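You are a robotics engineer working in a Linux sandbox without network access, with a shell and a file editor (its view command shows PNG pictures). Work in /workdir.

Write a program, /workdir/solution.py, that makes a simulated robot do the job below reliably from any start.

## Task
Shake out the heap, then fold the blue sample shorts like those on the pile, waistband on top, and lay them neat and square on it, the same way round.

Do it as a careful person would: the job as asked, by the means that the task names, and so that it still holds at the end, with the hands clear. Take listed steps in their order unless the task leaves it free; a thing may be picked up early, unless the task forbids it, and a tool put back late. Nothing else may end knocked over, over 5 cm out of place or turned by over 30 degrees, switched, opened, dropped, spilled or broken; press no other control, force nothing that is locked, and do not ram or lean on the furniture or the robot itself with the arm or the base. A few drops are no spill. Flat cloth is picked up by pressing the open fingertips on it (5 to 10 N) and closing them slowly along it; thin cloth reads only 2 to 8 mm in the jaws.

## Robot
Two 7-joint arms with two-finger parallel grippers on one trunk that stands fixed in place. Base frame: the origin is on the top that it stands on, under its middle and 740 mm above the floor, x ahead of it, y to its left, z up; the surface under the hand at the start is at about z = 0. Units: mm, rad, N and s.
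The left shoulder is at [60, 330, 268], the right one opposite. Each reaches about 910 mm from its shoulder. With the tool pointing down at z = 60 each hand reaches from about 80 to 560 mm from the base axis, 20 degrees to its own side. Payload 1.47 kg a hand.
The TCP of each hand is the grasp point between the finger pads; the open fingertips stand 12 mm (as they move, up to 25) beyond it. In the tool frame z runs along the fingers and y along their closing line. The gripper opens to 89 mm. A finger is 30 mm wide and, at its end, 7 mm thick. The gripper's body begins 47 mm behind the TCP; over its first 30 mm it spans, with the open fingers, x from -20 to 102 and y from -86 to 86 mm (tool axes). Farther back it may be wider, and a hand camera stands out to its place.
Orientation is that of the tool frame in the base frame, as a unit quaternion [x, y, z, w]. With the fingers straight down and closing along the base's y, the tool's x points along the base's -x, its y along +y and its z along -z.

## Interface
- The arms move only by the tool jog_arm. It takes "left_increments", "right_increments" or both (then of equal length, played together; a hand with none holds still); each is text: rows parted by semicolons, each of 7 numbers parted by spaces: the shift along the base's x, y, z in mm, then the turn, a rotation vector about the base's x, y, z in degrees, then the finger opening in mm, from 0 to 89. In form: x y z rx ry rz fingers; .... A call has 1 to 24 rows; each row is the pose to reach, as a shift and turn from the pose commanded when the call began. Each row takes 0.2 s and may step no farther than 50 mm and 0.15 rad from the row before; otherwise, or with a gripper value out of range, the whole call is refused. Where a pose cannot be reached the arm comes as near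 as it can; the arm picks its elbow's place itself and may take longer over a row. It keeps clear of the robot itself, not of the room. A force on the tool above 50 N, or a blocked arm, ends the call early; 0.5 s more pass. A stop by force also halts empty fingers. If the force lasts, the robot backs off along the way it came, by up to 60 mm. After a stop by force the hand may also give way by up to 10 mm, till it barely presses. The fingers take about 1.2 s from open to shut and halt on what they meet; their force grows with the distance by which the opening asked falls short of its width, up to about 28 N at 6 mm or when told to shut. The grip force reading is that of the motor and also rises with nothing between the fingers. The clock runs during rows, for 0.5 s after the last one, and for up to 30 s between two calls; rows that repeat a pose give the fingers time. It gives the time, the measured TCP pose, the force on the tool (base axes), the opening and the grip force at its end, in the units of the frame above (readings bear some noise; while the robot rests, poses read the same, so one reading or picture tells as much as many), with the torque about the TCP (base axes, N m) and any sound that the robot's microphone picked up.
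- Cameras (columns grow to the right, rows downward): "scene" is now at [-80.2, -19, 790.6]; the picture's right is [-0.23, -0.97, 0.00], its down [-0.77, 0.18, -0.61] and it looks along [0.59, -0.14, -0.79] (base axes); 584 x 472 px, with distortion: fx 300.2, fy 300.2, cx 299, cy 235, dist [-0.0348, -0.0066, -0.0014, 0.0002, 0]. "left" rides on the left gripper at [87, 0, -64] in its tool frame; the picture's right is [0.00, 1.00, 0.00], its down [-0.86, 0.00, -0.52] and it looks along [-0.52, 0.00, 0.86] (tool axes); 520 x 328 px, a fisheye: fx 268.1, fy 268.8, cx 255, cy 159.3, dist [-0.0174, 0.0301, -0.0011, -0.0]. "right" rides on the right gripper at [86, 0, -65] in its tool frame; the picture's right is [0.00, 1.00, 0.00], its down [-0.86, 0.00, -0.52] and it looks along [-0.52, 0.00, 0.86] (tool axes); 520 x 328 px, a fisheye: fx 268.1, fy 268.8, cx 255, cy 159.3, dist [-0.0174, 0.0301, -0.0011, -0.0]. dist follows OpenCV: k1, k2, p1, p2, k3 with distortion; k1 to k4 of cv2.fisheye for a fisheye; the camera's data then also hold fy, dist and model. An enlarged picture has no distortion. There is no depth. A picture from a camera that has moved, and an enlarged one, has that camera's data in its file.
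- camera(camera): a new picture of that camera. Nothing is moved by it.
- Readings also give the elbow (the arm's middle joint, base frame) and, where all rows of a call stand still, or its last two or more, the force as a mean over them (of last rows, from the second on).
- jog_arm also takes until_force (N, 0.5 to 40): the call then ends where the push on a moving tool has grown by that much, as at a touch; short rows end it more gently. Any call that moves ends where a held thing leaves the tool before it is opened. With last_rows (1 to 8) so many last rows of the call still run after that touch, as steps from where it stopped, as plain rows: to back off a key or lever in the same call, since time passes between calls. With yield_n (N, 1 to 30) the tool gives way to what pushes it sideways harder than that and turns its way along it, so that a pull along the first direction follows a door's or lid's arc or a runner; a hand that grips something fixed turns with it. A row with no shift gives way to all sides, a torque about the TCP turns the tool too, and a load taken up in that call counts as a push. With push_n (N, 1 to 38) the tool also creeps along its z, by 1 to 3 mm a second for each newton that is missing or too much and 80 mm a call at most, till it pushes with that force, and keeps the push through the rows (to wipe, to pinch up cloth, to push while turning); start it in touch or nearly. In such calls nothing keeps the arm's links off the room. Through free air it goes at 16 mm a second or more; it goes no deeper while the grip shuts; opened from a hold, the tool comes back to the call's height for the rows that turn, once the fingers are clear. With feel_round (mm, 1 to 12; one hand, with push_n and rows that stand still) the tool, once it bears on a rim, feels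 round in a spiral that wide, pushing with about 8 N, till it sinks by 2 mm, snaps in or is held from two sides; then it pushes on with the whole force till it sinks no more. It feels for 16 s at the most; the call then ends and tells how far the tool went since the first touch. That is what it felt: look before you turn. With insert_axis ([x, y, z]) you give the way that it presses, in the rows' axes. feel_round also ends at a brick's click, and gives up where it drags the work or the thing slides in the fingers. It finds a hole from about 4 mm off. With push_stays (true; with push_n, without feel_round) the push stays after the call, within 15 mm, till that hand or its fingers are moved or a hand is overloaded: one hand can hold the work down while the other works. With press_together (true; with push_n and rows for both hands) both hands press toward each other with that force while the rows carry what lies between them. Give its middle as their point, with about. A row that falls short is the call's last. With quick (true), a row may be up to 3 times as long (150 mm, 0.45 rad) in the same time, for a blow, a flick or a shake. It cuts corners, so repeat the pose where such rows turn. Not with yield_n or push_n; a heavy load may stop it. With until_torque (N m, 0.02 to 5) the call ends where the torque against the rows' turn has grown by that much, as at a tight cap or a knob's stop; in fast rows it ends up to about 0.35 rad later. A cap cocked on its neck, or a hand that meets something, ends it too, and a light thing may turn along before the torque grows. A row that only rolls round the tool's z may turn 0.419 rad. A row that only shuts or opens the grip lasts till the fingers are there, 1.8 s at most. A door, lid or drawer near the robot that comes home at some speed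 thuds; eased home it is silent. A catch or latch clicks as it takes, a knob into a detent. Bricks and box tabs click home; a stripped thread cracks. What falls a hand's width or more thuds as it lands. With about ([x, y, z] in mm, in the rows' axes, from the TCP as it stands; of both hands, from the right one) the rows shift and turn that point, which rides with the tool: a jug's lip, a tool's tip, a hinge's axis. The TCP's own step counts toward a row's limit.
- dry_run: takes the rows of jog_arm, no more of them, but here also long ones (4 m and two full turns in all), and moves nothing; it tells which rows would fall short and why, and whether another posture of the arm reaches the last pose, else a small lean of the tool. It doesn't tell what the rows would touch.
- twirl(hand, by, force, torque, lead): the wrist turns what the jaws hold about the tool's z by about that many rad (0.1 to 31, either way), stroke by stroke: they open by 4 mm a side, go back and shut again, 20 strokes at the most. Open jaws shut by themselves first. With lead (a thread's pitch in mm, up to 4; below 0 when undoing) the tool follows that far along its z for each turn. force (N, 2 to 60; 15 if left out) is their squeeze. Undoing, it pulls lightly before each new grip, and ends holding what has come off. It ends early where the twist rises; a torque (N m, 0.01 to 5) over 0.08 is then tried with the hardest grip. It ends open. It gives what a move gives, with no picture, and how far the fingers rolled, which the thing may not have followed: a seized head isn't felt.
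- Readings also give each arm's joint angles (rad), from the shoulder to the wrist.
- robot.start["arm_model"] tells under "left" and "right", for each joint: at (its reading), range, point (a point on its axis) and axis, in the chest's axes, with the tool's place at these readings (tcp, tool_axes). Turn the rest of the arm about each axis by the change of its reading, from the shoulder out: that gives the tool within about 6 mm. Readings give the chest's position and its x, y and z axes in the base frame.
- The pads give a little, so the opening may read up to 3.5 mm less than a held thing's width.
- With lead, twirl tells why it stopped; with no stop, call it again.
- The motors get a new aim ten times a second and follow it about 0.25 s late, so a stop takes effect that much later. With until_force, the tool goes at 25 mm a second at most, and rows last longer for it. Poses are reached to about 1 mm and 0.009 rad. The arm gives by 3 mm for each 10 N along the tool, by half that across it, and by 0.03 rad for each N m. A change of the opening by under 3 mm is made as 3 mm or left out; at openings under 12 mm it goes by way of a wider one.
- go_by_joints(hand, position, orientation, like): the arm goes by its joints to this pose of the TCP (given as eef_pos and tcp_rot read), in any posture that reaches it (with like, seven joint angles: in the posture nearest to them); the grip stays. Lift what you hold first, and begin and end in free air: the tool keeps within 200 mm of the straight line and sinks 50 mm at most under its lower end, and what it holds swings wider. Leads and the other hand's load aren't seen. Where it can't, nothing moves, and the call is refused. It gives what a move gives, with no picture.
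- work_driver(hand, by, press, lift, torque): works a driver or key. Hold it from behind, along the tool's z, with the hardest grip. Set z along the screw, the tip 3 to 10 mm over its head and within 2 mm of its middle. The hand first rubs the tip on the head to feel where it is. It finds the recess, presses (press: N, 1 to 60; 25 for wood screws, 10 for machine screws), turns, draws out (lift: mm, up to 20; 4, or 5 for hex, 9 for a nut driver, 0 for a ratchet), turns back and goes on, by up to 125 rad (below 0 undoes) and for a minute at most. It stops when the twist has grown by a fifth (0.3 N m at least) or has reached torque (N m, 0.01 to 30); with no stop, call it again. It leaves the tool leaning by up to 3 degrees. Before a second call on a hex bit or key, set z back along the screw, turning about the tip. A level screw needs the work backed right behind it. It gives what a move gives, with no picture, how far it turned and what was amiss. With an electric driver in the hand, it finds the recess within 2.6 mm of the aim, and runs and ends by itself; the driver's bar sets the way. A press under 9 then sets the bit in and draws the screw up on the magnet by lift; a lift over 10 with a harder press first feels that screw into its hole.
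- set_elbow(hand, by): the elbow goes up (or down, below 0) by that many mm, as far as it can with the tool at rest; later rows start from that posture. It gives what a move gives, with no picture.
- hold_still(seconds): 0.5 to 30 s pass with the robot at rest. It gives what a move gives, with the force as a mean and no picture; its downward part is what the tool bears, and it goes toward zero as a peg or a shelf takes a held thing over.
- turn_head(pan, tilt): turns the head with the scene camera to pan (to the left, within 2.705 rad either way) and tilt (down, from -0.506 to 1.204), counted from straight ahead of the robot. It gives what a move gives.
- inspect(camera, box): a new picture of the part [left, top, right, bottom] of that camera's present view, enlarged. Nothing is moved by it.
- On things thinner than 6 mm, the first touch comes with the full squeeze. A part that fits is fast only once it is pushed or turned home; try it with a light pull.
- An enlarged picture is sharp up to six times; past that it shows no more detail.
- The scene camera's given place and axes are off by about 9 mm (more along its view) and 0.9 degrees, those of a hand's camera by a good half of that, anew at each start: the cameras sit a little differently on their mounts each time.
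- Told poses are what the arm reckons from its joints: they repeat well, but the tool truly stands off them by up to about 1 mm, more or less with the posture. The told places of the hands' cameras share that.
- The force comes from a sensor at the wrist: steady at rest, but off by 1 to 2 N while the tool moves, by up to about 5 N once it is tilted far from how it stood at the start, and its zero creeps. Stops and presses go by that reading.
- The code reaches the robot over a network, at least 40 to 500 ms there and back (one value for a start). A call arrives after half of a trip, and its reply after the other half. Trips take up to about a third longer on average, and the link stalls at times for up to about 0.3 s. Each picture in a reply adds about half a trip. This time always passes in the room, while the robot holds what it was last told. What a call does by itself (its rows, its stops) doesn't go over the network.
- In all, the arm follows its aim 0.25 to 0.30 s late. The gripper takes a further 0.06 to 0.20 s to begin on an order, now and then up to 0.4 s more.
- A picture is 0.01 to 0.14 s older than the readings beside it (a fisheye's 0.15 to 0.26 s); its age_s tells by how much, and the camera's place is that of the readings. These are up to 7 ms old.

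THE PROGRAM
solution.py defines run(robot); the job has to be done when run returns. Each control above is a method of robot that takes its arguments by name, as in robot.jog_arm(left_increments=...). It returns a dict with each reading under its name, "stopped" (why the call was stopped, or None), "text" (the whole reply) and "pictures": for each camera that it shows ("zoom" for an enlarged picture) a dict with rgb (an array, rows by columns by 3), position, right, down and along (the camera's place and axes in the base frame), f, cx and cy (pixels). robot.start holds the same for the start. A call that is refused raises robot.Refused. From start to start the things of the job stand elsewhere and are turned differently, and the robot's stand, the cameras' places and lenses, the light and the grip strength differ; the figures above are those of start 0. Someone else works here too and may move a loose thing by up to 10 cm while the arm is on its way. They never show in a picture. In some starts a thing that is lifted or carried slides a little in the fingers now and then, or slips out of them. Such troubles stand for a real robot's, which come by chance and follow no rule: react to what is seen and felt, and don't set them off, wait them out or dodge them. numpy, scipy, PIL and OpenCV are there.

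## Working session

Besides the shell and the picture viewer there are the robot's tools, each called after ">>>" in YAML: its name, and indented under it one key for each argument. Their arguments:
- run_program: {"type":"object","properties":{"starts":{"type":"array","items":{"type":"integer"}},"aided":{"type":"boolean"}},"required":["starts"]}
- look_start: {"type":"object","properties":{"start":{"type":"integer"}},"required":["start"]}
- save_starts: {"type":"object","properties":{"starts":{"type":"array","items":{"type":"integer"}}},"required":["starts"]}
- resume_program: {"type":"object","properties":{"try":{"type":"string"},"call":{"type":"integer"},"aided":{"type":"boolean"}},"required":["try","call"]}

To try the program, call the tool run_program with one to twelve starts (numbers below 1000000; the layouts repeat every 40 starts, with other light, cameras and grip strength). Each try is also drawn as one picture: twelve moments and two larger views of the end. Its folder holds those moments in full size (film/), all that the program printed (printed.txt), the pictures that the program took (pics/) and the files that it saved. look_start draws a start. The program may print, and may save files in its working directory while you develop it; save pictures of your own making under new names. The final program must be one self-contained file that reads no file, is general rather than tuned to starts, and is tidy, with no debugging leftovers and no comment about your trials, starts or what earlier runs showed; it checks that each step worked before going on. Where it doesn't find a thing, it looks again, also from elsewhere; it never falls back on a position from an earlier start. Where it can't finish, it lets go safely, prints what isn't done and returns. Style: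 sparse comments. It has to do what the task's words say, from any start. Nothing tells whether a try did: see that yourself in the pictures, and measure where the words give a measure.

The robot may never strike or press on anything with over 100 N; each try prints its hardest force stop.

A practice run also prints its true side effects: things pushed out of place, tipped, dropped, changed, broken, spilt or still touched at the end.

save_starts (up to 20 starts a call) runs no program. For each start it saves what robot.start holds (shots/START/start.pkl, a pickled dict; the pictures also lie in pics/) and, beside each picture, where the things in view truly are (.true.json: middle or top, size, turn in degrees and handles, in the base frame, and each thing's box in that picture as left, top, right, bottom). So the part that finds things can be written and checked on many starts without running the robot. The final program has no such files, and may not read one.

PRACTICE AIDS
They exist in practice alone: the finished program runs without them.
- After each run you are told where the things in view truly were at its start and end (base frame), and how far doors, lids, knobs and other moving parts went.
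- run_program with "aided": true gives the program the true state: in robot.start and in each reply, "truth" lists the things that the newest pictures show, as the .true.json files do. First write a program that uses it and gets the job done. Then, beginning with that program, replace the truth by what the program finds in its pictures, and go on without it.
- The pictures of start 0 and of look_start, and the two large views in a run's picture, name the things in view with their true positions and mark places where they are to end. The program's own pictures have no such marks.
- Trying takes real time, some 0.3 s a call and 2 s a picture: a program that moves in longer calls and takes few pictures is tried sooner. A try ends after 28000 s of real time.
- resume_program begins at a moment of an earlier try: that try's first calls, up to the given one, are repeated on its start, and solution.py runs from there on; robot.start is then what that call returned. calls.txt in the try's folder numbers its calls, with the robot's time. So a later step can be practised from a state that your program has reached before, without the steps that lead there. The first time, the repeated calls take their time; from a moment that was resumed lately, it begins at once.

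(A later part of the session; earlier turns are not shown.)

```bash
cd /workdir && cat src/e_job.py
```

```text
# ---------------------------------------------------------------- the job

INSET = 16          # how far inside an edge the fingers close
FOLD = 218          # from the waistband to the crosswise fold
MAX_STEPS = 28
PACKET = np.array([259., 230.])
HEM_SPAN = 480
LONGEST = 535       # how far the shorts hang down from a corner
TRAIL = 260         # how far behind the hands the lowest part comes to lie
HIGH = 750          # height of the hand that the cloth hangs from
VIEWS = (130, -40)  # how far ahead of the hanging cloth the free hand looks at its tip
WAY_DOWN = ((100, 265, 40), (55, 170, 35), (-64, 78, 25), (-99, 72, 22))   # y on the pile, height, lean


def viewpoint(hand, top, z, view):
    """Where a hand has its camera level with height z beside what hangs from top."""
    return at(top, z + 60) + [VIEWS[view], SIDE[hand] * 185, 0]


class Job:
    """Each step looks at the lying shorts, does one thing and returns the next step with the frame it left them in."""

    def __init__(self, robot):
        self.robot, self.arms = robot, Arms(robot)
        self.pile = None
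        self.holds, self.missed = [], []

    def get_ready(self):
        arms = self.arms
        arms.unwind('left', (450, 300, 300))
        start, rotation = arms.position('right'), arms.rotation('right')
        clear = np.array([600., -400., 330.])
        arms.jog({'right': [(start + (clear - start) * t, rotation, OPEN) for t in (1 / 3, 2 / 3, 1, 1)]}, quick=True)
        arms.unwind('right', clear)
        self.eye = Eye(self.robot)
        for spots in (((560, 20, 190), (560, -330, 190)), ((430, 250, 170), (430, -150, 220)), PARKED.values()):
            arms.move({h: [(p, bearing(h, p), 0, OPEN)] for h, p in zip(HANDS, spots)}, step=120, hold=2)
            for hand in HANDS:
                self.eye.sight_fingers(arms.position(hand), arms.rotation(hand), arms.width(hand))
        self.eye.calibrate()
        log('fix', np.degrees(self.eye.fix[:3]) * 10, self.eye.fix[3:], len(self.eye.sightings))  # DEV

    def search(self, look, thing):
        """What a look finds; failing that, it looks again with the head turned."""
        found = look()
        for gaze in (*GAZES[1:], GAZES[0]):
            if found:
                break
            self.eye.turn(*gaze)
            found = look()
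        if not found:
            raise Stuck(f'{thing} could not be found')
        return found

    def survey(self):
        """Finds the table and the pile, or sees that the pile still lies where it did."""
        cam = self.eye.whole()
        blue, green, red = colours(cam, self.eye.tint)
        bare = largest(from_above(cam, green | blue, 0))
        table = self.arms.table = self.arms.table or Table(bare)
        pile = from_above(cam, red, 34) & (table.local(MAP_XY) > 0).all(-1)
        pile = cv2.morphologyEx(pile.astype(np.uint8), cv2.MORPH_OPEN, disc(4)) > 0
        if self.pile:
            moved = (pile & (self.room.pile < -18)) | (from_above(cam, green, 34) & (self.room.pile > 18))
            if moved.sum() * CELL ** 2 < 1200:
                return self.pile
            frames = [Frame(self.pile.point(x, y), self.pile.yaw + turn)
                      for x, y in np.mgrid[-120:121:15, -120:121:15].reshape(2, -1).T for turn in range(-32, 33, 8)]
        elif pile.any():
            frames = frames_over(largest(pile), FOLDED, range(0, 360, 4))
        else:
            return None
        frame, misfit = fit_outline(pile, FOLDED, frames, hidden=from_above(cam, blue, 34))
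        log('table', table.origin, table.yaw, table.wall, 'pile', frame.origin, frame.yaw, misfit)  # DEV
        if misfit > 8:
            return self.pile
        self.pile, self.room = frame, Room(self.arms, bare, frame)
        self.cam0 = cam; save_job(self)  # DEV
        return frame

    def lying(self):
        surface = np.dstack([MAP_XY, self.room.ground + 7])
        return self.search(lambda: self.eye.shape(surface, self.room.view), 'the shorts')

    def hanging(self):
        """Points of the hanging cloth: their depth under the hands and their offset to the left."""
        hands = self.arms.shut()
        top = np.mean([self.arms.position(h) for h in hands], 0)
        left = self.arms.middle().y if len(hands) == 2 else way(heading(top - self.eye.told['position']) + 90)
        grid = np.stack(np.mgrid[40:600:5, -280:281:5], -1)
        surface = top + grid @ np.array([-UP, left])
        cam = self.eye.close_up(surface[::8, ::8].reshape(-1, 3))
        points = grid[largest(sample(cam, colours(cam, self.eye.tint)[0], surface) > 0.5)]
        if len(points) < 300:
            raise Retry('the shorts do not hang in view')
        return points

    def pinch(self, spots):
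        """Pinches at {hand: (point, face)}, and remembers where the fingers came up empty."""
        try:
            self.arms.pinch({h: (self.room.on_ground(p), face, 44) for h, (p, face) in spots.items()})
        except Missed:
            self.missed += [p for h, (p, _) in spots.items() if not self.arms.holds(h)]
            raise
        self.missed = []

    def misses_near(self, points):
        return sum((np.linalg.norm(points - p, axis=1) < 70 for p in self.missed), np.zeros(len(points)))

    def pinch_spots(self, shape, bulk):
        """For each place on the outline: where to pinch it, and a surcharge. A thick heap seems larger than it is."""
        far = np.maximum(0, -(shape.inward * unit(shape.edge - self.eye.told['position'][:2])).sum(1))
        misses = self.misses_near(shape.edge)
        spots = shape.edge + (INSET + 6 * far + bulk * (8 + 22 * far) + 12 * misses)[:, None] * shape.inward
        spots, deeper = self.room.off_edges(spots, shape.inward)
        return spots, 25 * misses + 0.7 * deeper

    def shake_out(self, widest):
        """Lifts the cloth over the table with both hands, draws it taut, shakes it and eases it to that span."""
        arms = self.arms
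        needs = dict(under=[(0, 0)], holds=[level(45, widest + 60, 520), level(-45, widest + 60, 440)])
        _, place = self.room.arrange([(None, yaw, (yaw / 15) ** 2, needs) for yaw in range(-40, 41, 10)])
        arms.lift(160, step=80)
        arms.across(place, [level(0, min(arms.span(), widest), 520)], step=80, hold=1)
        arms.stretch(widest + 80)
        arms.shake(ease=max(0, arms.span() - widest))
        snap_hang(self)  # DEV

    def lay(self, ways, step, drift=0, **needs):
        """Takes the cloth that hangs from both hands along the best of the ways down, toward the robot, and lets go.

        Each way is a list of (x, z) with further needs. The frame returned has its x toward the trailing edge."""
        arms, options = self.arms, []
        for way_down, more in ways:
            stations = [level(x, min(arms.span(), 390 + x), z) for x, z in way_down]
            options += [(stations, yaw, (yaw / 20) ** 2, dict(needs, holds=stations, **more)) for yaw in range(-60, 61, 6)]
        (start, *way_down), place = self.room.arrange(options)
        log('lay', start['left'], place.origin, place.yaw)  # DEV
        arms.across(place, [{h: at(p, 470) for h, p in start.items()}, start], step=70, hold=4)
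        arms.across(place, [self.room.raised(place, station) for station in way_down], step=step)
        arms.let_go(HANDS, -drift * place.x)
        return place

    def take_up(self, shape, wish, bulk=0.2):
        """Lifts the cloth by one point; returns the hand that holds it."""
        spots, cost = self.pinch_spots(shape, bulk)
        cost = np.array([cost + wish + self.room.lone_cost(hand, spots) for hand in HANDS])
        which, i = np.unravel_index(np.argmin(cost), cost.shape)
        hand = HANDS[which]
        log('take one %.2f' % shape.share)  # DEV
        snap_shape(shape, 'lie', [spots[i]])  # DEV
        self.pinch({hand: (spots[i], easy_face(hand, spots[i], heading(shape.inward[i])))})
        self.arms.lift(220, step=80)
        return hand

    def hang_place(self):
        """A place well inside the table over which both arms can pass the cloth between them."""
        places = np.stack(np.mgrid[330:560:10., -220:60:10., :1], -1).reshape(-1, 3)
        inside = lookup(self.room.top, places)
        cost = 3 * np.maximum(0, 150 - inside) + 0.5 * np.maximum(0, 205 - inside)
        for hand, side in SIDES:
            poses = [((0, 0, HIGH), 0), ((0, 130, 620), 0), ((0, 240, 520), 0), ((-45, 240, 440), 0)]
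            poses += [((x, 185, z), from_side(hand, None)[2]) for x in VIEWS for z in (260, 520)]
            cost += sum(self.arms.strain(hand, places + np.multiply(p, (1, side, 1)), lean) ** 2 for p, lean in poses) / 200
        log('hang place', places[np.argmin(cost)], cost.min())  # DEV
        return places[np.argmin(cost)]

    def hand_over(self, holder, top, length):
        """Raises one hand while the other sinks beneath it and lets go, so that the cloth hardly swings."""
        arms, free = self.arms, OTHER[holder]
        release = top + max(165, length - 75) * np.array([0, SIDE[free] * 0.24, -0.97])
        arms.carry({holder: [(top, 90 * SIDE[holder], 0, 0)], free: [from_side(free, release, 0)]}, step=60)
        arms.set_opening(free, 50)
        aside = from_side(free, release + [30, SIDE[free] * 110, 30], 50)
        route = [aside]
        # Cloth that clings to a finger is felt before it is torn from the other hand, and is drawn off lengthwise.
        for _ in range(3):
            arms.carry({free: route})
            arms.carry({free: [from_side(free, viewpoint(free, top, top[2] - LONGEST, 0), 50)]}, until_force=6)
            log('SNAG' if arms.last['stopped'] else 'clear')  # DEV
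            if not arms.last['stopped']:
                return
            route = [aside, (top + [0, SIDE[free] * 180, -70], None, 95 * way(-90 * SIDE[free]), 50), aside]
        raise Retry('the cloth clings to a finger')

    def lowest_tip(self, holder, length):
        """Where the hanging cloth ends, as the free hand's camera sees it from two places level with it."""
        arms, free = self.arms, OTHER[holder]
        top = arms.position(holder)
        z, rays = top[2] - length, []
        for _ in range(8):
            z = np.clip(z, HIGH - 590, HIGH - 200)
            arms.carry({free: [from_side(free, viewpoint(free, top, z, len(rays)))]}, hold=1)
            eye, sight = self.eye.sight_tip(free, top)
            if sight is not None and abs(sight[2] - eye[2]) < 25:
                rays.append((eye, unit(sight - eye)))
            z = z + 110 if sight is None else sight[2]
            if len(rays) == 2:
                tip, rays = meeting_point(rays), []
                save_views(self, holder, tip)  # DEV
                if gap(tip, top) < 140:
                    return tip
        save_views(self, holder, None)  # DEV
        raise Retry('the tip of the hanging shorts cannot be seen')

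    def catch_tip(self, holder, length):
        """Takes the lowest tip of the hanging cloth with the free hand, from below; returns how far down it was."""
        arms, free = self.arms, OTHER[holder]
        for rise in (24, 31, 38):
            tip = self.lowest_tip(holder, length)
            route = [from_side(free, tip + [0, SIDE[free] * y, z]) for y, z in ((110, -25), (-10, -28), (-10, rise))]
            arms.carry({free: route}, step=42, hold=1)
            hand_photo(self, free, 'at')  # DEV
            arms.set_opening(free, 0)
            log('CATCH', rise, 'w', arms.width(free), 'g', arms.last[free + '_grip_force'])  # DEV
            length = np.linalg.norm(arms.position(holder) - arms.position(free))
            if arms.holds(free):
                return length
            arms.carry({free: route[::-1]})
        raise Retry('the hanging tip could not be caught')

    def shake_open(self, holder):
        """Passes the cloth from hand to hand by its lowest tip, till it hangs from both outer hem corners.

        Hung by any corner, a hem corner is lowest."""
        arms, place, free = self.arms, self.hang_place(), OTHER[holder]
        arms.carry({holder: [(at(place, HIGH), 90 * SIDE[holder], 0, 0)]}, step=70)
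        arms.shake(sway=0)
        arms.carry({free: [from_side(free, place + [VIEWS[0], SIDE[free] * 260, 380])]}, step=100)
        expected = 400
        for _ in range(6):
            snap_hang(self)  # DEV
            length = self.catch_tip(holder, expected)
            span = min(0.88 * length, HEM_SPAN)
            arms.carry({h: [(place + [0, side * span / 2, 520], 90 * side, 0, 0)] for h, side in SIDES}, step=60)
            arms.shake()
            snap_hang(self)  # DEV
            points = self.hanging()
            bottom = [points[np.abs(points[:, 1] - y) < 8, 0].max(initial=0) for y in np.linspace(-0.23, 0.23, 5) * span]
            log('BOTTOM', round(length), bottom)  # DEV
            if length > 450 and min(bottom) > 255:
                return points
            if min(bottom) == 0:
                raise Retry('the shorts do not hang between the hands')
            if arms.last['clock'] > _LIMIT[0]: raise Stuck('time')  # DEV
            holder, expected = OTHER[holder], LONGEST
            self.hand_over(holder, at(place, HIGH), length)
        raise Retry('the shorts do not open')

    def lay_by_hems(self, points):
        """Lays the shorts that hang from their hems so that the waistband lies free."""
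        length = min(points[:, 0].max(), 350)
        # Drawn in over the table's edge, the lowest part cannot tuck under.
        ways = [([(x, 420), (x, length - 115), (70, length - 115), (0, LOW)],
                 dict(beyond=[(x - 60, y) for y in (-130, 0, 130)])) for x in range(380, 570, 60)]
        cloth = points[::len(points) // 60] * [(TRAIL + 20) / points[:, 0].max(), 1]
        self.holds.append('hems')
        return self.lay(ways, 42, cloth=cloth, pairs=[[(TRAIL, 125), (TRAIL, -125)]])

    def waist_hold(self, shape, expected):
        """Where left and right pinch the ends of the waistband and to which side the legs lie, or None."""
        ends = shape.waistband(expected)
        repeats = len(list(takewhile('waist'.__eq__, self.holds[::-1])))
        if ends is None or shape.share < (0.42, 0.7, 0.85, np.inf)[repeats] or self.misses_near(ends).max() > 1:
            return None
        along = unit(ends[1] - ends[0])
        down, inward = along @ [[0, 1], [-1, 0]], np.array([along, -along])
        spots = ends + 18 * inward + 24 * down + 10 * self.misses_near(ends)[:, None] * (inward + down)
        spots, _ = self.room.off_edges(spots, inward)
        cost, side = min((self.room.pair_cost(*spots[::side]), side) for side in (1, -1))
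        log('waist cost', round(cost), round(gap(*ends)), round(gap(*spots)))  # DEV
        return (spots[::side], side) if cost < 200 and gap(*spots) > 175 else None

    def spread(self, shape, spots, side):
        """Takes both ends of the waistband and draws the shorts out flat, the legs away from the robot."""
        log('take waist %.2f' % shape.share, round(gap(*spots)), 'side', side)  # DEV
        snap_shape(shape, 'lie', spots)  # DEV
        hold = {h: at(p, 0) for h, p in zip(HANDS, spots)}
        faces = line_faces([hold, {h: np.array(p) for h, p in level(400, 260, 0).items()}])
        self.pinch({h: (p, faces[h]) for h, p in zip(HANDS, spots)})
        self.holds.append('waist')
        self.shake_out(300)
        # Shorts that were turned over are let go from higher up, or the waistband would curl under.
        last, drift = ((35, 80), 45) if side < 0 else ((0, LOW), 0)
        ways = [([(x, 420), (x, 290), (290, 290), (70, 105), last], dict(beyond=[(x - 60, y) for y in (-150, 0, 150)]))
                for x in range(430, 560, 40)]
        return self.halve, self.lay(ways, 30, drift, cloth=scatter(WHOLE) - [25, 0], pairs=[[(-10, 0), (320, 0)]],
                                    bare=[(320, y) for y in (-70, 0, 70)])

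    def open_out(self, shape, frame):
        """Spreads the shorts by their waistband if it lies free; otherwise shakes them open first."""
        if frame is None:
            frame, self.holds = Frame((0, 0), 0), ['nothing']
        x, y = frame.local(shape.edge).T
        last = self.holds[-1]
        expected = (last == 'hems') & (x > x.max() - 120) | (last == 'waist') & (x < x.min() + 100)
        hold = self.waist_hold(shape, expected)
        if hold:
            return self.spread(shape, *hold)
        wish = 250 * np.maximum(0, shape.fill - 0.29) + 40 * maximum_filter1d(shape.band, 31, mode='wrap')
        if last != 'nothing':
            wish += (x if last == 'hems' else -x) / 3 - np.abs(y) / 2
        holder = self.take_up(shape, wish, np.clip((0.55 - shape.share) / 0.25, 0.2, 1))
        return self.open_out, self.lay_by_hems(self.shake_open(holder))

    def close_legs(self, frame, hems):
        """Slides the inner hem corner of one leg up to that of the other; returns their joint."""
        corners = frame.local(hems)
        mover = np.argmax(np.linalg.norm(corners - [corners[:, 0].max(), 0], axis=1))
        side = (1, -1)[mover]
        x, y = corners[1 - mover]
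        joint = y if abs(y) < 35 else 0
        spot = frame.world(corners[mover] + [-25, side * 25])
        hand = min(HANDS, key=lambda h: self.room.pinch_cost(h, spot[:2]))
        shift = frame.point(max(x, corners[mover, 0]), joint + side * 8) - at(hems[mover], 0)
        self.arms.slide(hand, self.room.on_ground(spot), easy_face(hand, spot, frame.yaw), shift)
        return frame.point(x, joint + side * 4)

    def waist_frame(self, shape, frame):
        """The frame of the open shorts, by the corners of their waistband."""
        left, right = (shape.corner(frame.point(-15, y), 70) for y in (145, -145))
        log('band', round(gap(left, right)))  # DEV
        if gap(left, right) < 255:
            raise Retry('the waistband does not lie straight')
        return Frame((left + right) / 2, heading(left - right) - 90)

    def halve(self, shape, frame):
        """Lifts the open shorts by their middle line, so that the halves hang together, and lays them down."""
        snap_shape(shape, 'open', lines=[frame.world(WHOLE)])  # DEV
        frame, joint = self.waist_frame(shape, frame), None
        if shape.share < 0.85:
            raise Retry('the shorts do not lie flat')
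        for slides in range(4):
            frame = shape.stitches.centre_seam(frame) or frame
            frame = Frame(frame.point(shape.crossing(frame, 0), 0), frame.yaw)
            hems = shape.inner_hems(frame, joint)
            x, y = frame.local(hems).T
            snap_shape(shape, 'legs', hems, lines=[frame.world(WHOLE)])  # DEV
            log('hems', x, y)  # DEV
            if x.min() < 335 or x.max() < 352 or np.abs(y).max() > 130:
                raise Retry('the legs do not lie flat')
            if 'halve' in _STOP: return None, None  # DEV
            if gap(*hems) < 26:
                break
            if slides == 3:
                raise Retry('the legs do not stay together')
            joint = self.close_legs(frame, hems)
            shape = self.lying()
        top = frame.local(shape.waist)
        top = top[(np.abs(top) < [45, 30]).all(1), 0]
        waist = frame.point(20 + max(0, np.median(top) if len(top) > 9 else 0), 0)
        back = Frame(frame.point(400, y.mean()), frame.yaw + 180)
        hem = min(x.min(), *(400 - shape.crossing(back, side) for side in (-28, 28)))
        log('hem', round(hem))  # DEV
        return self.stack, self.hang_halves(waist, frame.point(hem - 26, y.mean()))

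    def hang_halves(self, waist, legs):
        arms, hold = self.arms, Frame((20, 10), 8)

        def stations(hands, span):
            return [{h: hold.point(x, y, z) for h, x in zip(hands, (0, span))}
                    for y, z in ((280, 260), (45, LOW + 5), (0, LOW))]

        options = []
        for hands, side in ((HANDS, -1), (HANDS[::-1], 1)):
            pinch = self.room.pair_cost(*(waist[:2], legs[:2])[::-side])
            needs = dict(cloth=scatter(HALF), grips=[(FOLD, 195), (FOLD, 22)], holds=stations(hands, 335))
            options += [(hands, yaw, pinch + (wrap(yaw + 90 - self.pile.yaw) / 20) ** 2, needs)
                        for yaw in range(0, side * 121, side * 10)]
        hands, frame = self.room.arrange(options)
        spots = {h: self.room.on_ground(p) for h, p in zip(hands, (waist, legs))}
        faces = line_faces([spots] + [{h: frame.point(*s[h]) for h in HANDS} for s in stations(hands, 335)])
        arms.pinch({h: (spots[h], faces[h], opening) for h, opening in zip(hands, (58, 65))})
        log('widths waist %.1f legs %.1f' % tuple(arms.width(h) for h in hands))  # DEV
        arms.lift(200)
        start = stations(hands, arms.span())[0]
        arms.across(frame, [{h: at(p, 380) for h, p in start.items()}])
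        arms.stretch(380)
        arms.shake()
        start, *way_down = stations(hands, arms.span())
        arms.across(frame, [start], hold=5)
        arms.across(frame, [self.room.raised(frame, s) for s in way_down], step=25)
        arms.let_go(HANDS)
        return frame

    def half_frame(self, shape, frame):
        """The frame of the halved shorts, with its x along their folded edge."""
        frame, misfit = fit_outline(shape.mask, HALF, frames_over(shape.mask, HALF, frame.yaw + np.arange(-30, 31, 5)))
        astray = -lookup(depth_map(polygon_mask(frame.world(HALF))), shape.edge).min()
        log('half misfit %.1f astray %d' % (misfit, astray))  # DEV
        snap_half(self, frame, shape=shape)  # DEV
        if misfit > 10 or astray > 42:
            raise Retry('the halves do not lie on each other')
        xs = np.arange(25, 201, 25)
        slope, offset = np.polyfit(xs, [shape.crossing(Frame(frame.origin, frame.yaw + 90), -x) for x in xs], 1)
        frame = Frame(frame.point(0, offset), frame.yaw + np.degrees(slope))
        return Frame(frame.point(np.median([shape.crossing(frame, y) for y in range(20, 121, 20)]), 0), frame.yaw)

    def stack(self, shape, frame):
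        """Lifts the halved shorts by the crosswise fold and draws them onto the pile, waistband on top."""
        arms, pile = self.arms, self.pile
        frame = self.half_frame(shape, frame)
        x, y = frame.local(shape.cells).T
        outer, widest = np.percentile(y[np.abs(x - FOLD) < 15], 99.5), np.percentile(y, 99.9)
        # A slightly slanted fold swings legs that lie too narrow outward.
        slant = np.clip((260 - widest) / 3.6, 0, 8)
        log('half width %d widest %d slant %.1f' % (outer, widest, slant))  # DEV
        if outer < 200 or widest < 215:
            raise Retry('the halves lie too narrow')
        spots = {'left': self.room.on_ground(frame.point(FOLD + slant, max(outer - 25, 188))),
                 'right': self.room.on_ground(frame.point(FOLD - slant, 22))}
        span = gap(*spots.values())

        def station(y, z):
            return {'left': (span - 102, y - 0.6 * slant, z), 'right': (-102, y + 0.6 * slant, z)}

        stations = [station(y, z) for y, z, _ in WAY_DOWN]
        leans = [lean * pile.y for *_, lean in WAY_DOWN]
        faces = line_faces([spots] + [{h: pile.point(*s[h]) for h in HANDS} for s in stations])
        arms.pinch({h: (spots[h], faces[h], 58) for h in HANDS})
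        arms.lift(320, step=40)
        pile = self.survey()
        arms.across(pile, [station(-60, 340)], step=40, hold=3)
        arms.across(pile, [station(WAY_DOWN[0][0], 310), stations[0]], leans[:1] * 2, step=30, hold=5)
        arms.across(pile, stations[1:], leans[1:], step=20)
        arms.let_go(HANDS)
        snap_packet(self, self.packet(), 'raw')  # DEV
        for xs, y in (((-95, -45, 0), 85), ((-90, -10, 70), -82)):
            self.pat([pile.point(x, y, PILE_TOP) for x in xs])
        return self.inspect, pile

    def pat(self, spots):
        """Presses the folded shorts flat at these spots."""
        arms = self.arms
        hand = min(HANDS, key=lambda h: self.room.pinch_cost(h, spots[1][:2]))
        with suppress(Missed):
            arms.come_down({hand: (spots[0] + 25 * UP, easy_face(hand, spots[1], self.pile.yaw), 0)})
            for spot in spots:
                above = [(p, None, None, 0) for p in (at(arms.position(hand), PILE_TOP + 60), spot + 60 * UP, spot + 30 * UP)]
                if arms.move({hand: above}):
                    arms.press({hand: [0] * 5})
        arms.move({hand: [(arms.position(hand) + 60 * UP, None, None, 0)]})
        arms.park([hand])

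    def packet(self):
        surface = np.dstack([MAP_XY, np.full(MAP_XY.shape[:2], PILE_TOP + 15)])
        return self.eye.shape(surface, self.room.pile > -90, thickness=18)

    def inspect(self, *_):
        """Accepts the folded shorts if they have the pile's outline, size and place."""
        shape = self.packet()
        if shape is None:
            raise Retry('the shorts do not lie on the pile')
        snap_packet(self, shape)  # DEV
        xy = self.pile.local(shape.cells)
        proud = np.array([-xy.min(0), xy.max(0)]) - PACKET / 2
        frame, misfit = fit_outline(shape.mask, FOLDED, [self.pile])
        astray = -lookup(depth_map(polygon_mask(frame.world(FOLDED))), shape.edge).min()
        log('packet', proud.ravel(), 'misfit %.1f astray %d turn %.1f' % (misfit, astray, frame.yaw - self.pile.yaw))  # DEV
        if proud.max() > 13 or proud.min() < -22 or proud.sum(0).min() < -23 or abs(frame.yaw - self.pile.yaw) > 6:
            raise Retry('the folded shorts are not square with the pile')
        if misfit > 8 or astray > 15:
            raise Retry('the fold is not neat')
        return None, None

    def put_down(self):
        """Gets whatever still hangs from a hand safely onto the table, and clears the hands."""
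        arms = self.arms
        for _ in range(3):
            holding = [h for h in HANDS if arms.holds(h)]
            if all(arms.position(h)[2] < 130 and lookup(self.room.top, arms.position(h)) > 0 for h in holding):
                break
            hand = max(holding, key=lambda h: arms.position(h)[2])
            with suppress(Retry, self.robot.Refused):
                arms.let_go([OTHER[hand]])
                arms.lift(max(400, arms.position(hand)[2]))
                needs = dict(under=[(0, 0)], bare=[(-60, 0), (60, 0), (0, -60), (0, 60)], holds=[{hand: (0, 0, 100)}])
                _, place = self.room.arrange([(None, 0, 0, needs)], near=(420, -150))
                arms.carry({hand: [(place.point(0, 0, z), bearing(hand, place.origin), 0, 0) for z in (600, 110)]})
        with suppress(self.robot.Refused):
            arms.let_go(HANDS)

    def work(self):
        self.get_ready()
        step, frame, misses = self.open_out, None, 0
        for _ in range(MAX_STEPS):
            self.search(self.survey, 'the pile')
            log('STEP', step.__name__, 'after call', _CALLS[0], 't', self.arms.last['clock'])  # DEV
            if self.arms.last['clock'] > _LIMIT[0] and step == self.open_out: raise Stuck('time')  # DEV
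            try:
                step, frame = step(self.lying(), frame)
                misses = 0
            except (Retry, self.robot.Refused) as trouble:
                print(f'Trying again: {trouble}.')
                log('RETRY', trouble)  # DEV
                misses += 1
                lies_open = step == self.halve and not self.arms.shut()
                self.put_down()
                if not isinstance(trouble, Missed) or misses > 2:
                    step, frame = self.open_out, frame if lies_open else None
            if step is None:
                return
        raise Stuck('the shorts did not come to lie neatly')


def run(robot):
    robot = Counted(robot)  # DEV
    job = Job(robot)
    try:
        job.work()
    except Exception as trouble:
        import traceback; log(traceback.format_exc())  # DEV
        job.put_down()
        print(f'Not done: the shorts are not folded on the pile, as {trouble}.')
    else:
        print('The shorts lie folded on the pile.')
```

```bash
cd /workdir && sed -n 58,140p src/b_vision.py; ls runs | tail -30; ls tmp
```

```text
    values = sample(cam, chroma(cam), near, np.nan).reshape(-1, 2)
    values = values[np.isfinite(values).all(1) & (values.sum(1) < -0.08) & (values[:, 0] < 0.03)]
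    return np.median(values, 0)


def colours(cam, tint):
    """Masks of blue cloth, bare table and red cloth, told by their hue relative to the table's."""
    red, blue = np.moveaxis(chroma(cam) - tint, -1, 0)
    cool = red < 0.06
    return cool & (blue > 0.115), cool & (blue <= 0.115), (red > 0.45) & (blue > -0.27)


def disc(radius):
    n = 2 * int(round(radius / CELL)) + 1
    return cv2.getStructuringElement(cv2.MORPH_ELLIPSE, (n, n))


def largest(mask):
    mask = cv2.morphologyEx(mask.astype(np.uint8), cv2.MORPH_OPEN, disc(2))
    mask = cv2.morphologyEx(mask, cv2.MORPH_CLOSE, disc(4))
    count, labels, stats, _ = cv2.connectedComponentsWithStats(mask)
    return labels == 1 + np.argmax(stats[1:, 4]) if count > 1 else mask > 0


def outline(mask):
    """The outer contour, anticlockwise from above, in the base frame."""
    contours, _ = cv2.findContours(mask.astype(np.uint8), cv2.RETR_EXTERNAL, cv2.CHAIN_APPROX_NONE)
    return max(contours, key=cv2.contourArea)[:, 0, ::-1] * CELL + MAP_LOW


def polygon_mask(corners):
    image = np.zeros(MAP_XY.shape[:2], np.uint8)
    cv2.fillPoly(image, [np.round((corners[:, :2] - MAP_LOW) / CELL * 8)[:, ::-1].astype(np.int32)], 1, shift=3)
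    return image > 0


def depth_map(mask):
    """Distance to the mask's edge in mm, positive inside."""
    inside, outside = (cv2.distanceTransform(m.astype(np.uint8), cv2.DIST_L2, 5) for m in (mask, ~mask))
    return (inside - outside - np.where(mask, 0.5, -0.5)) * CELL


def lookup(image, points, cell=CELL):
    ij = (np.asarray(points)[..., :2] - MAP_LOW) / cell
    return map_coordinates(image, ij.reshape(-1, 2).T, float, order=1, mode='nearest').reshape(ij.shape[:-1])


def lowest_sight(cam, tint, top):
    """The lowest end of what hangs from top, seen by a hand's camera from the side and put in the plane y = top's.

    In the shade its hue fades, but it is much darker than the room behind it."""
    drop, x = np.mgrid[-130:110:1., -200:201:1.]
    plane = np.dstack([top[0] + x, top[1] + 0 * x, cam['position'][2] - drop])
    grey = cv2.GaussianBlur(np.log(cam['rgb'].sum(-1, dtype=np.float32) + 10), (0, 0), 1)
    behind = cv2.morphologyEx(grey, cv2.MORPH_CLOSE, np.ones((121, 121)))
    shaded = (grey < behind - 0.65) & (chroma(cam)[..., 0] - tint[0] < 0.4)
    blue, dark = (sample(cam, mask, plane) > 0.5 for mask in (colours(cam, tint)[0], shaded))
    mask = cv2.morphologyEx((blue | dark & (drop < 35)).astype(np.uint8), cv2.MORPH_OPEN, disc(5))
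    count, labels = cv2.connectedComponents(mask)
    votes = np.bincount(labels[blue & (np.abs(x) < 110) & (drop < -40)], minlength=count)
    votes[0] = 0
    if votes.max() < 100:
        return None
    cloth = (votes > 0.2 * votes.max())[labels]
    bottom = drop[cloth].max()
    ends = cv2.connectedComponents((cloth & (drop > bottom - 9)).astype(np.uint8))[1]
    return at(plane[ends == ends[cloth & (drop == bottom)][0]].mean(0), cam['position'][2] - bottom)


def meeting_point(rays):
    """The point nearest to lines given as (point, direction)."""
    across = [np.eye(3) - np.outer(direction, direction) for _, direction in rays]
    return np.linalg.solve(sum(across), sum(a @ point for a, (point, _) in zip(across, rays)))


def finger_offset(cam, position, rotation, width):
    """How far, in pixels, the dark fingertips lie from where the camera's data put them."""
    def fingers(back, grow):
        image = np.zeros(cam['rgb'].shape[:2], np.uint8)
        for side in (-1, 1):
            box = [(x, side * y, z) for x in (-15 - grow, 15 + grow) for z in (back, 12 + grow)
                   for y in (width / 2 - grow, width / 2 + 7 + grow)]
            uv = project(cam, position + rotation.apply(box))
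036_start129
036_start130
036_start131
037_start132
037_start133
037_start134
037_start135
037_start136
037_start137
037_start138
037_start139
037_start140
037_start141
037_start142
037_start143
038_start132
039_start132
040_start132
041_start144
041_start145
041_start146
041_start147
041_start148
041_start149
041_start150
041_start151
041_start152
041_start153
041_start154
041_start155
a.jpg
a1.jpg
a2.jpg
at.py
b.jpg
bf.py
col.py
cp.py
e1.py
e2.py
e3.py
e4.py
e5.py
ed.py
el.py
fake.py
g1.py
geo.py
hc.py
hf.py
hp.py
k2.py
kin.py
l3.py
l4.py
lay.py
lay2.py
lib0.py
lib1.py
lw.py
m0.jpg
m12.jpg
m2.py
m24.jpg
m36.jpg
mo.py
mont.py
o
o.txt
o1.txt
o2.txt
off.py
ohe.py
p1.py
pl.py
pol.py
pr.py
rt.py
rv.py
seq.py
sh.sh
shapes.pkl
sl.py
sm.py
src_029
src_032
src_033
src_034
src_035
src_036
src_037
st.py
sum.sh
t1.py
t2.py
t3.py
t4.py
t5.py
t6.py
t7.py
t8.py
tv.py
tw.py
v.sh
wb.py
wg.py
ww.py
x1.py
x2.py
x3.py
x4.py
x5.py
x6.py
x7.py
z.py
```

```bash
cd /workdir && cat tmp/sum.sh tmp/ohe.py; tmp/sum.sh 041
```

```text
#!/bin/bash
# one-line story of each try of a batch
cd /workdir
for d in $(ls -d runs/$1_start* | sort -t t -k3 -n); do echo "== $d"; grep -E "^(STEP|RETRY|take|HANG|lay |variant|BLOCKED|widths|hem|band|half |end box|packet|CATCH|BOTTOM|SNAG)" $d/log.txt | sed -E 's/np.int64//g; s/[()]//g; s/STEP open_out after call ([0-9]+) t ([0-9]+)\.[0-9]/o\2/; s/STEP ([a-z]+) after call ([0-9]+) t ([0-9]+)\.[0-9]/\U\1\E@\2 t\3/; s/take share //; s/^lay .*/lay/; s/^(HANG ..).*/\1/; s/HANG //; s/CATCH ([0-9]+) w ([0-9.]+) g.*/c\2/; s/BOTTOM/B/; s/, / /g; s/ \[0 0\]//; s/ +/ /g; s/\.\]/]/g; s/\. / /g; s/\[ /[/g' | tr '\n' ';' | sed 's/;/; /g'; echo; done
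import cv2,glob,sys,numpy as np
# usage: ohe.py H RUN... : open, last legs, half, end of each pass
H=int(sys.argv[1]); rows=[]
for r in sys.argv[2:]:
    cur={}
    def flush():
        if cur: 
            row=np.hstack([cur.get(k,np.zeros((H,H,3),np.uint8)) for k in ('open','legs','half','end')]); cv2.putText(row,r[-3:],(3,H-8),0,0.8,(0,0,255),2); rows.append(row); cur.clear()
    for f in sorted(glob.glob(f'/workdir/runs/{r}/v*.jpg'),key=lambda f:int(f.split('/')[-1][1:].split('_')[0])):
        k=f.split('_')[-1][:-4]
        if k not in ('open','legs','half','end'): continue
        if k=='open': flush()
        im=cv2.imread(f)
        if k in('open','legs'): im=im[40:780,30:770]
        s=H/max(im.shape[:2]); im=cv2.resize(im,None,fx=s,fy=s,interpolation=cv2.INTER_AREA); cur[k]=np.pad(im,((0,H-im.shape[0]),(0,H-im.shape[1]),(0,0)))
    flush()
cv2.imwrite('/workdir/tmp/a.jpg',np.vstack(rows),[1,90])
== runs/041_start144
o20; take one 0.28; --; c3.2; -H; B 455 [150 170 215 205 245]; -H; c2.8; HH; B 478 [395 405 415 425 410]; lay; o125; take waist 0.74 259 side -1; WW; lay; HALVE@95 t167; band 297; hems [384 383] [24 -28]; hems [378 378] [30 30]; hem 378; widths waist 8.4 legs 4.0; STACK@122 t219; half misfit 5.1 astray 22; half fit 5.1 top 44 [[380 226 31] [385 235 9] [6 139 2] [6 131 30]]; half width 205 widest 218 slant 8.0; end box [-131 -115] [106 106]; INSPECT@157 t286; end box [-134 -115] [104 106]; packet [4 -0 -25 -9] misfit 6.8 astray 12 turn -0.8; RETRY the folded shorts are not square with the pile; o293; take one 0.35; W-; c2.8; WH; B 506 [195 160 140 350 380]; -H; c2.4; HH; B 537 [455 440 430 430 430]; lay; o397; take waist 0.62 256 side -1; WW; lay; HALVE@243 t445; band 301; hems [380 375] [23 -28]; hems [376 376] [31 31]; hem 376; widths waist 6.4 legs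 4.0; STACK@271 t507; half misfit 4.0 astray 18; half fit 4.0 top 37 [[373 239 23] [379 235 1] [7 140 1] [9 138 34]]; half width 210 widest 235 slant 6.9; end box [-126 -115] [121 115]; INSPECT@306 t575; end box [-126 -115] [120 112]; packet [-4 0 -9 -3] misfit 3.7 astray 1 turn -1.7; 
== runs/041_start145
o17; take one 0.29; --; c3.1; -H; B 458 [235 290 330 390 395]; -H; c3.1; HH; B 510 [280 310 305 295 285]; lay; o103; take waist 0.69 240 side -1; WW; lay; HALVE@95 t144; band 296; hems [388 385] [20 -42]; hems [381 381] [38 38]; hem 381; widths waist 7.9 legs 4.0; STACK@123 t193; half misfit 4.5 astray 20; half fit 4.5 top 37 [[384 242 27] [385 237 2] [3 142 2] [2 132 30]]; half width 209 widest 224 slant 8.0; end box [-131 -112] [120 111]; INSPECT@159 t258; end box [-131 -111] [118 111]; packet [1 -4 -11 -4] misfit 3.9 astray 6 turn 1.0; 
== runs/041_start146
o20; take one 0.27; --; c4.4; H-; B 435 [285 205 170 155 150]; H-; c2.9; HH; B 460 [345 365 365 370 365]; lay; o125; take waist 0.68 252 side -1; WW; lay; HALVE@97 t168; band 334; hems [340 326] [20 -36]; RETRY the legs do not lie flat; o175; take one 0.91; H-; c2.9; HH; B 523 [420 435 450 460 470]; lay; o249; take waist 0.65 253 side -1; WW; lay; HALVE@167 t296; band 288; hems [379 385] [28 -38]; hems [374 374] [11 11]; hem 374; widths waist 7.3 legs 4.4; STACK@194 t348; half misfit 5.2 astray 23; half fit 5.2 top 41 [[389 230 26] [383 226 5] [8 136 3] [16 131 39]]; half width 212 widest 225 slant 8.0; end box [-130 -113] [101 125]; INSPECT@230 t418; end box [-132 -111] [101 123]; packet [2 -4 -29 8] misfit 5.6 astray 7 turn -4.0; RETRY the folded shorts are not square with the pile; o424; 
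== runs/041_start147
o18; take one 0.28; --; c9.5; -H; B 455 [135 145 165 195 185]; -H; c1.5; HH; B 512 [380 410 415 420 410]; lay; o107; take waist 0.68 262 side -1; WW; lay; HALVE@93 t148; band 306; hems [381 377] [14 -27]; hems [378 378] [-2 -2]; hem 378; widths waist 8.0 legs 4.0; STACK@122 t203; half misfit 5.5 astray 29; half fit 5.5 top 36 [[382 240 12] [393 219 4] [3 139 4] [5 149 31]]; half width 219 widest 241 slant 5.2; end box [-117 -114] [126 117]; INSPECT@162 t276; end box [-119 -115] [124 116]; packet [-10 0 -5 1] misfit 3.6 astray 5 turn 0.7; 
== runs/041_start148
o21; take one 0.28; --; c2.4; H-; B 456 [265 295 320 280 235]; H-; c3.3; HH; B 496 [365 375 385 390 405]; lay; o131; take waist 0.71 251 side -1; WW; lay; HALVE@93 t178; band 290; hems [368 371] [44 1]; hems [365 365] [8 8]; hem 365; widths waist 5.7 legs 4.5; STACK@121 t238; half misfit 6.5 astray 23; half fit 6.5 top 32 [[383 231 8] [374 238 4] [-5 125 7] [5 145 25]]; half width 217 widest 227 slant 8.0; end box [-132 -112] [131 122]; INSPECT@160 t314; end box [-135 -112] [129 120]; packet [5 -3 -0 5] misfit 3.6 astray 7 turn -1.8; 
== runs/041_start149
o16; take one 0.29; --; c1.9; -H; B 362 [140 140 155 165 170]; -H; c1.9; HH; B 504 [380 320 320 310 295]; lay; o103; take waist 0.56 185 side -1; WW; lay; HALVE@88 t139; band 242; RETRY the waistband does not lie straight; o144; take waist 0.83 206 side 1; WW; lay; HALVE@116 t184; band 262; RETRY the shorts do not lie flat; o188; take one 0.80; H-; c3.6; HH; B 545 [280 260 285 310 310]; lay; o240; take waist 0.65 209 side -1; WW; lay; HALVE@183 t276; band 294; hems [336 333] [19 -11]; RETRY the legs do not lie flat; o280; take one 0.90; -H; c3.1; HH; B 536 [390 340 340 340 335]; lay; o341; take waist 0.68 251 side -1; WW; lay; HALVE@253 t382; band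 353; hems [334 329] [20 -31]; RETRY the legs do not lie flat; o386; take one 0.87; -H; c2.4; HH; B 531 [355 335 320 320 310]; lay; o438; 
== runs/041_start150
o16; take one 0.29; RETRY a pinch came up empty; o30; take one 0.28; --; c2.9; H-; B 354 [165 150 160 160 155]; H-; c2.9; HH; B 498 [305 295 295 305 295]; lay; o120; take waist 0.81 249 side -1; WW; lay; HALVE@105 t158; band 296; hems [384 378] [13 -22]; hems [376 376] [38 38]; hem 376; widths waist 8.0 legs 3.8; STACK@133 t204; half misfit 5.0 astray 22; half fit 5.0 top 41 [[384 234 27] [387 225 4] [14 143 2] [11 127 37]]; half width 209 widest 230 slant 8.0; end box [-131 -110] [121 114]; INSPECT@168 t264; end box [-126 -112] [121 113]; packet [-4 -3 -9 -2] misfit 3.5 astray -1 turn -1.3; 
== runs/041_start151
o17; take one 0.30; --; c1.9; HH; B 460 [230 300 340 385 385]; -H; c2.7; HH; B 533 [355 355 355 370 370]; lay; o104; take waist 0.71 251 side -1; WW; lay; HALVE@90 t149; band 293; hems [375 372] [9 -31]; hems [373 373] [14 14]; hem 373; widths waist 7.6 legs 4.1; STACK@117 t194; half misfit 5.4 astray 18; half fit 5.4 top 39 [[377 238 26] [389 234 2] [12 135 2] [5 117 34]]; half width 208 widest 221 slant 8.0; end box [-128 -114] [118 107]; INSPECT@152 t257; end box [-127 -111] [116 107]; packet [-2 -4 -14 -8] misfit 4.5 astray 9 turn -0.5; 
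== runs/041_start152
o19; take one 0.29; --; c0.0; c1.1; -W; B 226 [190 205 240 265 270]; -W; c2.8; HW; B 482 [420 405 395 180 190]; H-; c3.1; HH; B 507 [405 405 405 410 425]; lay; o188; take waist 0.60 244 side -1; WW; lay; HALVE@135 t234; band 300; hems [369 368] [19 -7]; hems [366 366] [-3 -3]; hem 365; widths waist 5.9 legs 3.9; STACK@163 t289; half misfit 5.6 astray 24; half fit 5.6 top 45 [[387 233 9] [386 229 1] [8 136 18] [18 144 39]]; half width 223 widest 242 slant 4.7; end box [-126 -113] [113 113]; INSPECT@199 t362; end box [-128 -113] [112 112]; packet [-1 -2 -17 -3] misfit 4.5 astray 1 turn 0.2; 
== runs/041_start153
o16; take one 0.28; --; c0.0; c2.8; -H; B 445 [225 215 260 295 375]; -H; c3.2; HH; B 507 [355 300 280 290 310]; lay; o119; take waist 0.56 206 side -1; WW; lay; HALVE@109 t159; band 259; hems [390 384] [18 -6]; hem 384; widths waist 7.6 legs 2.4; STACK@128 t199; half misfit 12.5 astray 51; half fit 11.8 top 36 [[299 284 14] [384 233 13] [16 141 30] [48 78 2]]; RETRY the halves do not lie on each other; o202; take one 0.58; H-; c3.2; HH; B 539 [355 340 340 355 365]; lay; o263; take waist 0.68 261 side -1; WW; lay; HALVE@191 t312; band 304; hems [388 383] [20 -30]; hems [387 387] [2 2]; hem 387; widths waist 8.0 legs 4.0; STACK@218 t355; half misfit 5.2 astray 19; half fit 5.2 top 41 [[387 238 2] [382 237 23] [23 141 41] [12 133 1]]; half width 209 widest 221 slant 8.0; end box [-122 -117] [114 115]; INSPECT@253 t416; end box [-120 -114] [114 115]; packet [-9 -1 -16 -0] misfit 4.7 astray 11 turn -1.1; RETRY the folded shorts are not square with the pile; o421; 
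== runs/041_start154
o16; take one 0.27; --; c2.4; -H; B 441 [210 270 315 345 390]; -H; c3.1; HH; B 515 [430 370 370 390 415]; lay; o101; take waist 0.68 267 side -1; WW; lay; HALVE@94 t139; band 306; hems [392 392] [32 -41]; hems [385 385] [15 15]; hem 385; widths waist 8.4 legs 4.5; STACK@121 t183; half misfit 7.1 astray 45; half fit 7.1 top 40 [[377 210 2] [369 245 19] [6 132 14] [11 134 6]]; RETRY the halves do not lie on each other; o186; take one 0.53; --; c3.5; W-; B 342 [195 205 245 280 305]; W-; c8.0; WH; B 451 [165 180 180 300 405]; -H; c0.0; c0.0; c2.1; -H; B 478 [415 435 450 460 410]; lay; RETRY the cloth slipped out of the fingers; o335; take one 0.24; --; c2.1; -W; B 343 [240 305 355 375 325]; -W; c3.1; HW; B 517 [275 300 295 290 160]; H-; c2.8; HH; B 481 [345 355 360 360 360]; lay; o455; 
== runs/041_start155
o16; take one 0.29; --; c2.1; -W; B 221 [235 250 250 275 285]; -W; c9.6; HW; B 472 [210 200 170 160 160]; H-; c2.1; HH; B 466 [365 350 350 350 365]; lay; o130; take waist 0.60 244 side -1; WW; lay; HALVE@125 t166; band 287; hems [372 369] [11 -13]; hem 369; widths waist 9.6 legs 4.4; STACK@143 t199; half misfit 6.6 astray 30; half fit 6.6 top 42 [[388 232 8] [388 222 11] [0 131 14] [11 142 39]]; half width 231 widest 246 slant 3.7; end box [-125 -110] [125 119]; INSPECT@180 t263; end box [-125 -109] [125 117]; packet [-4 -6 -4 2] misfit 2.7 astray 5 turn -0.5; 
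```

```bash
cd /workdir && python3 tmp/ohe.py 300 041_start145 041_start147 041_start148 041_start150 041_start151 041_start152 041_start155 && ls runs/041_start145 runs/041_start145/film && cat runs/041_start145/printed.txt | tail
```

```text
runs/041_start145:
calls.txt
film
film.png
job.pkl
log.txt
pics
printed.txt
solution.py
v01_lie.jpg
v01_lie.pkl
v02_hang.jpg
v03_tip.pkl
v04_at.jpg
v05_hang.jpg
v06_hang.jpg
v07_tip.pkl
v08_at.jpg
v09_hang.jpg
v10_lie.jpg
v10_lie.pkl
v11_hang.jpg
v12_open.jpg
v12_open.pkl
v13_legs.jpg
v13_legs.pkl
v14_legs.jpg
v14_legs.pkl
v15_half.jpg
v15_half.pkl
v16_raw.jpg
v16_raw.pkl
v17_end.jpg
v17_end.pkl

runs/041_start145/film:
00_0s.png
01_11s.png
02_33s.png
03_50s.png
04_68s.png
05_87s.png
06_117s.png
07_142s.png
08_171s.png
09_193s.png
10_236s.png
11_260s.png
The shorts lie folded on the pile.
```

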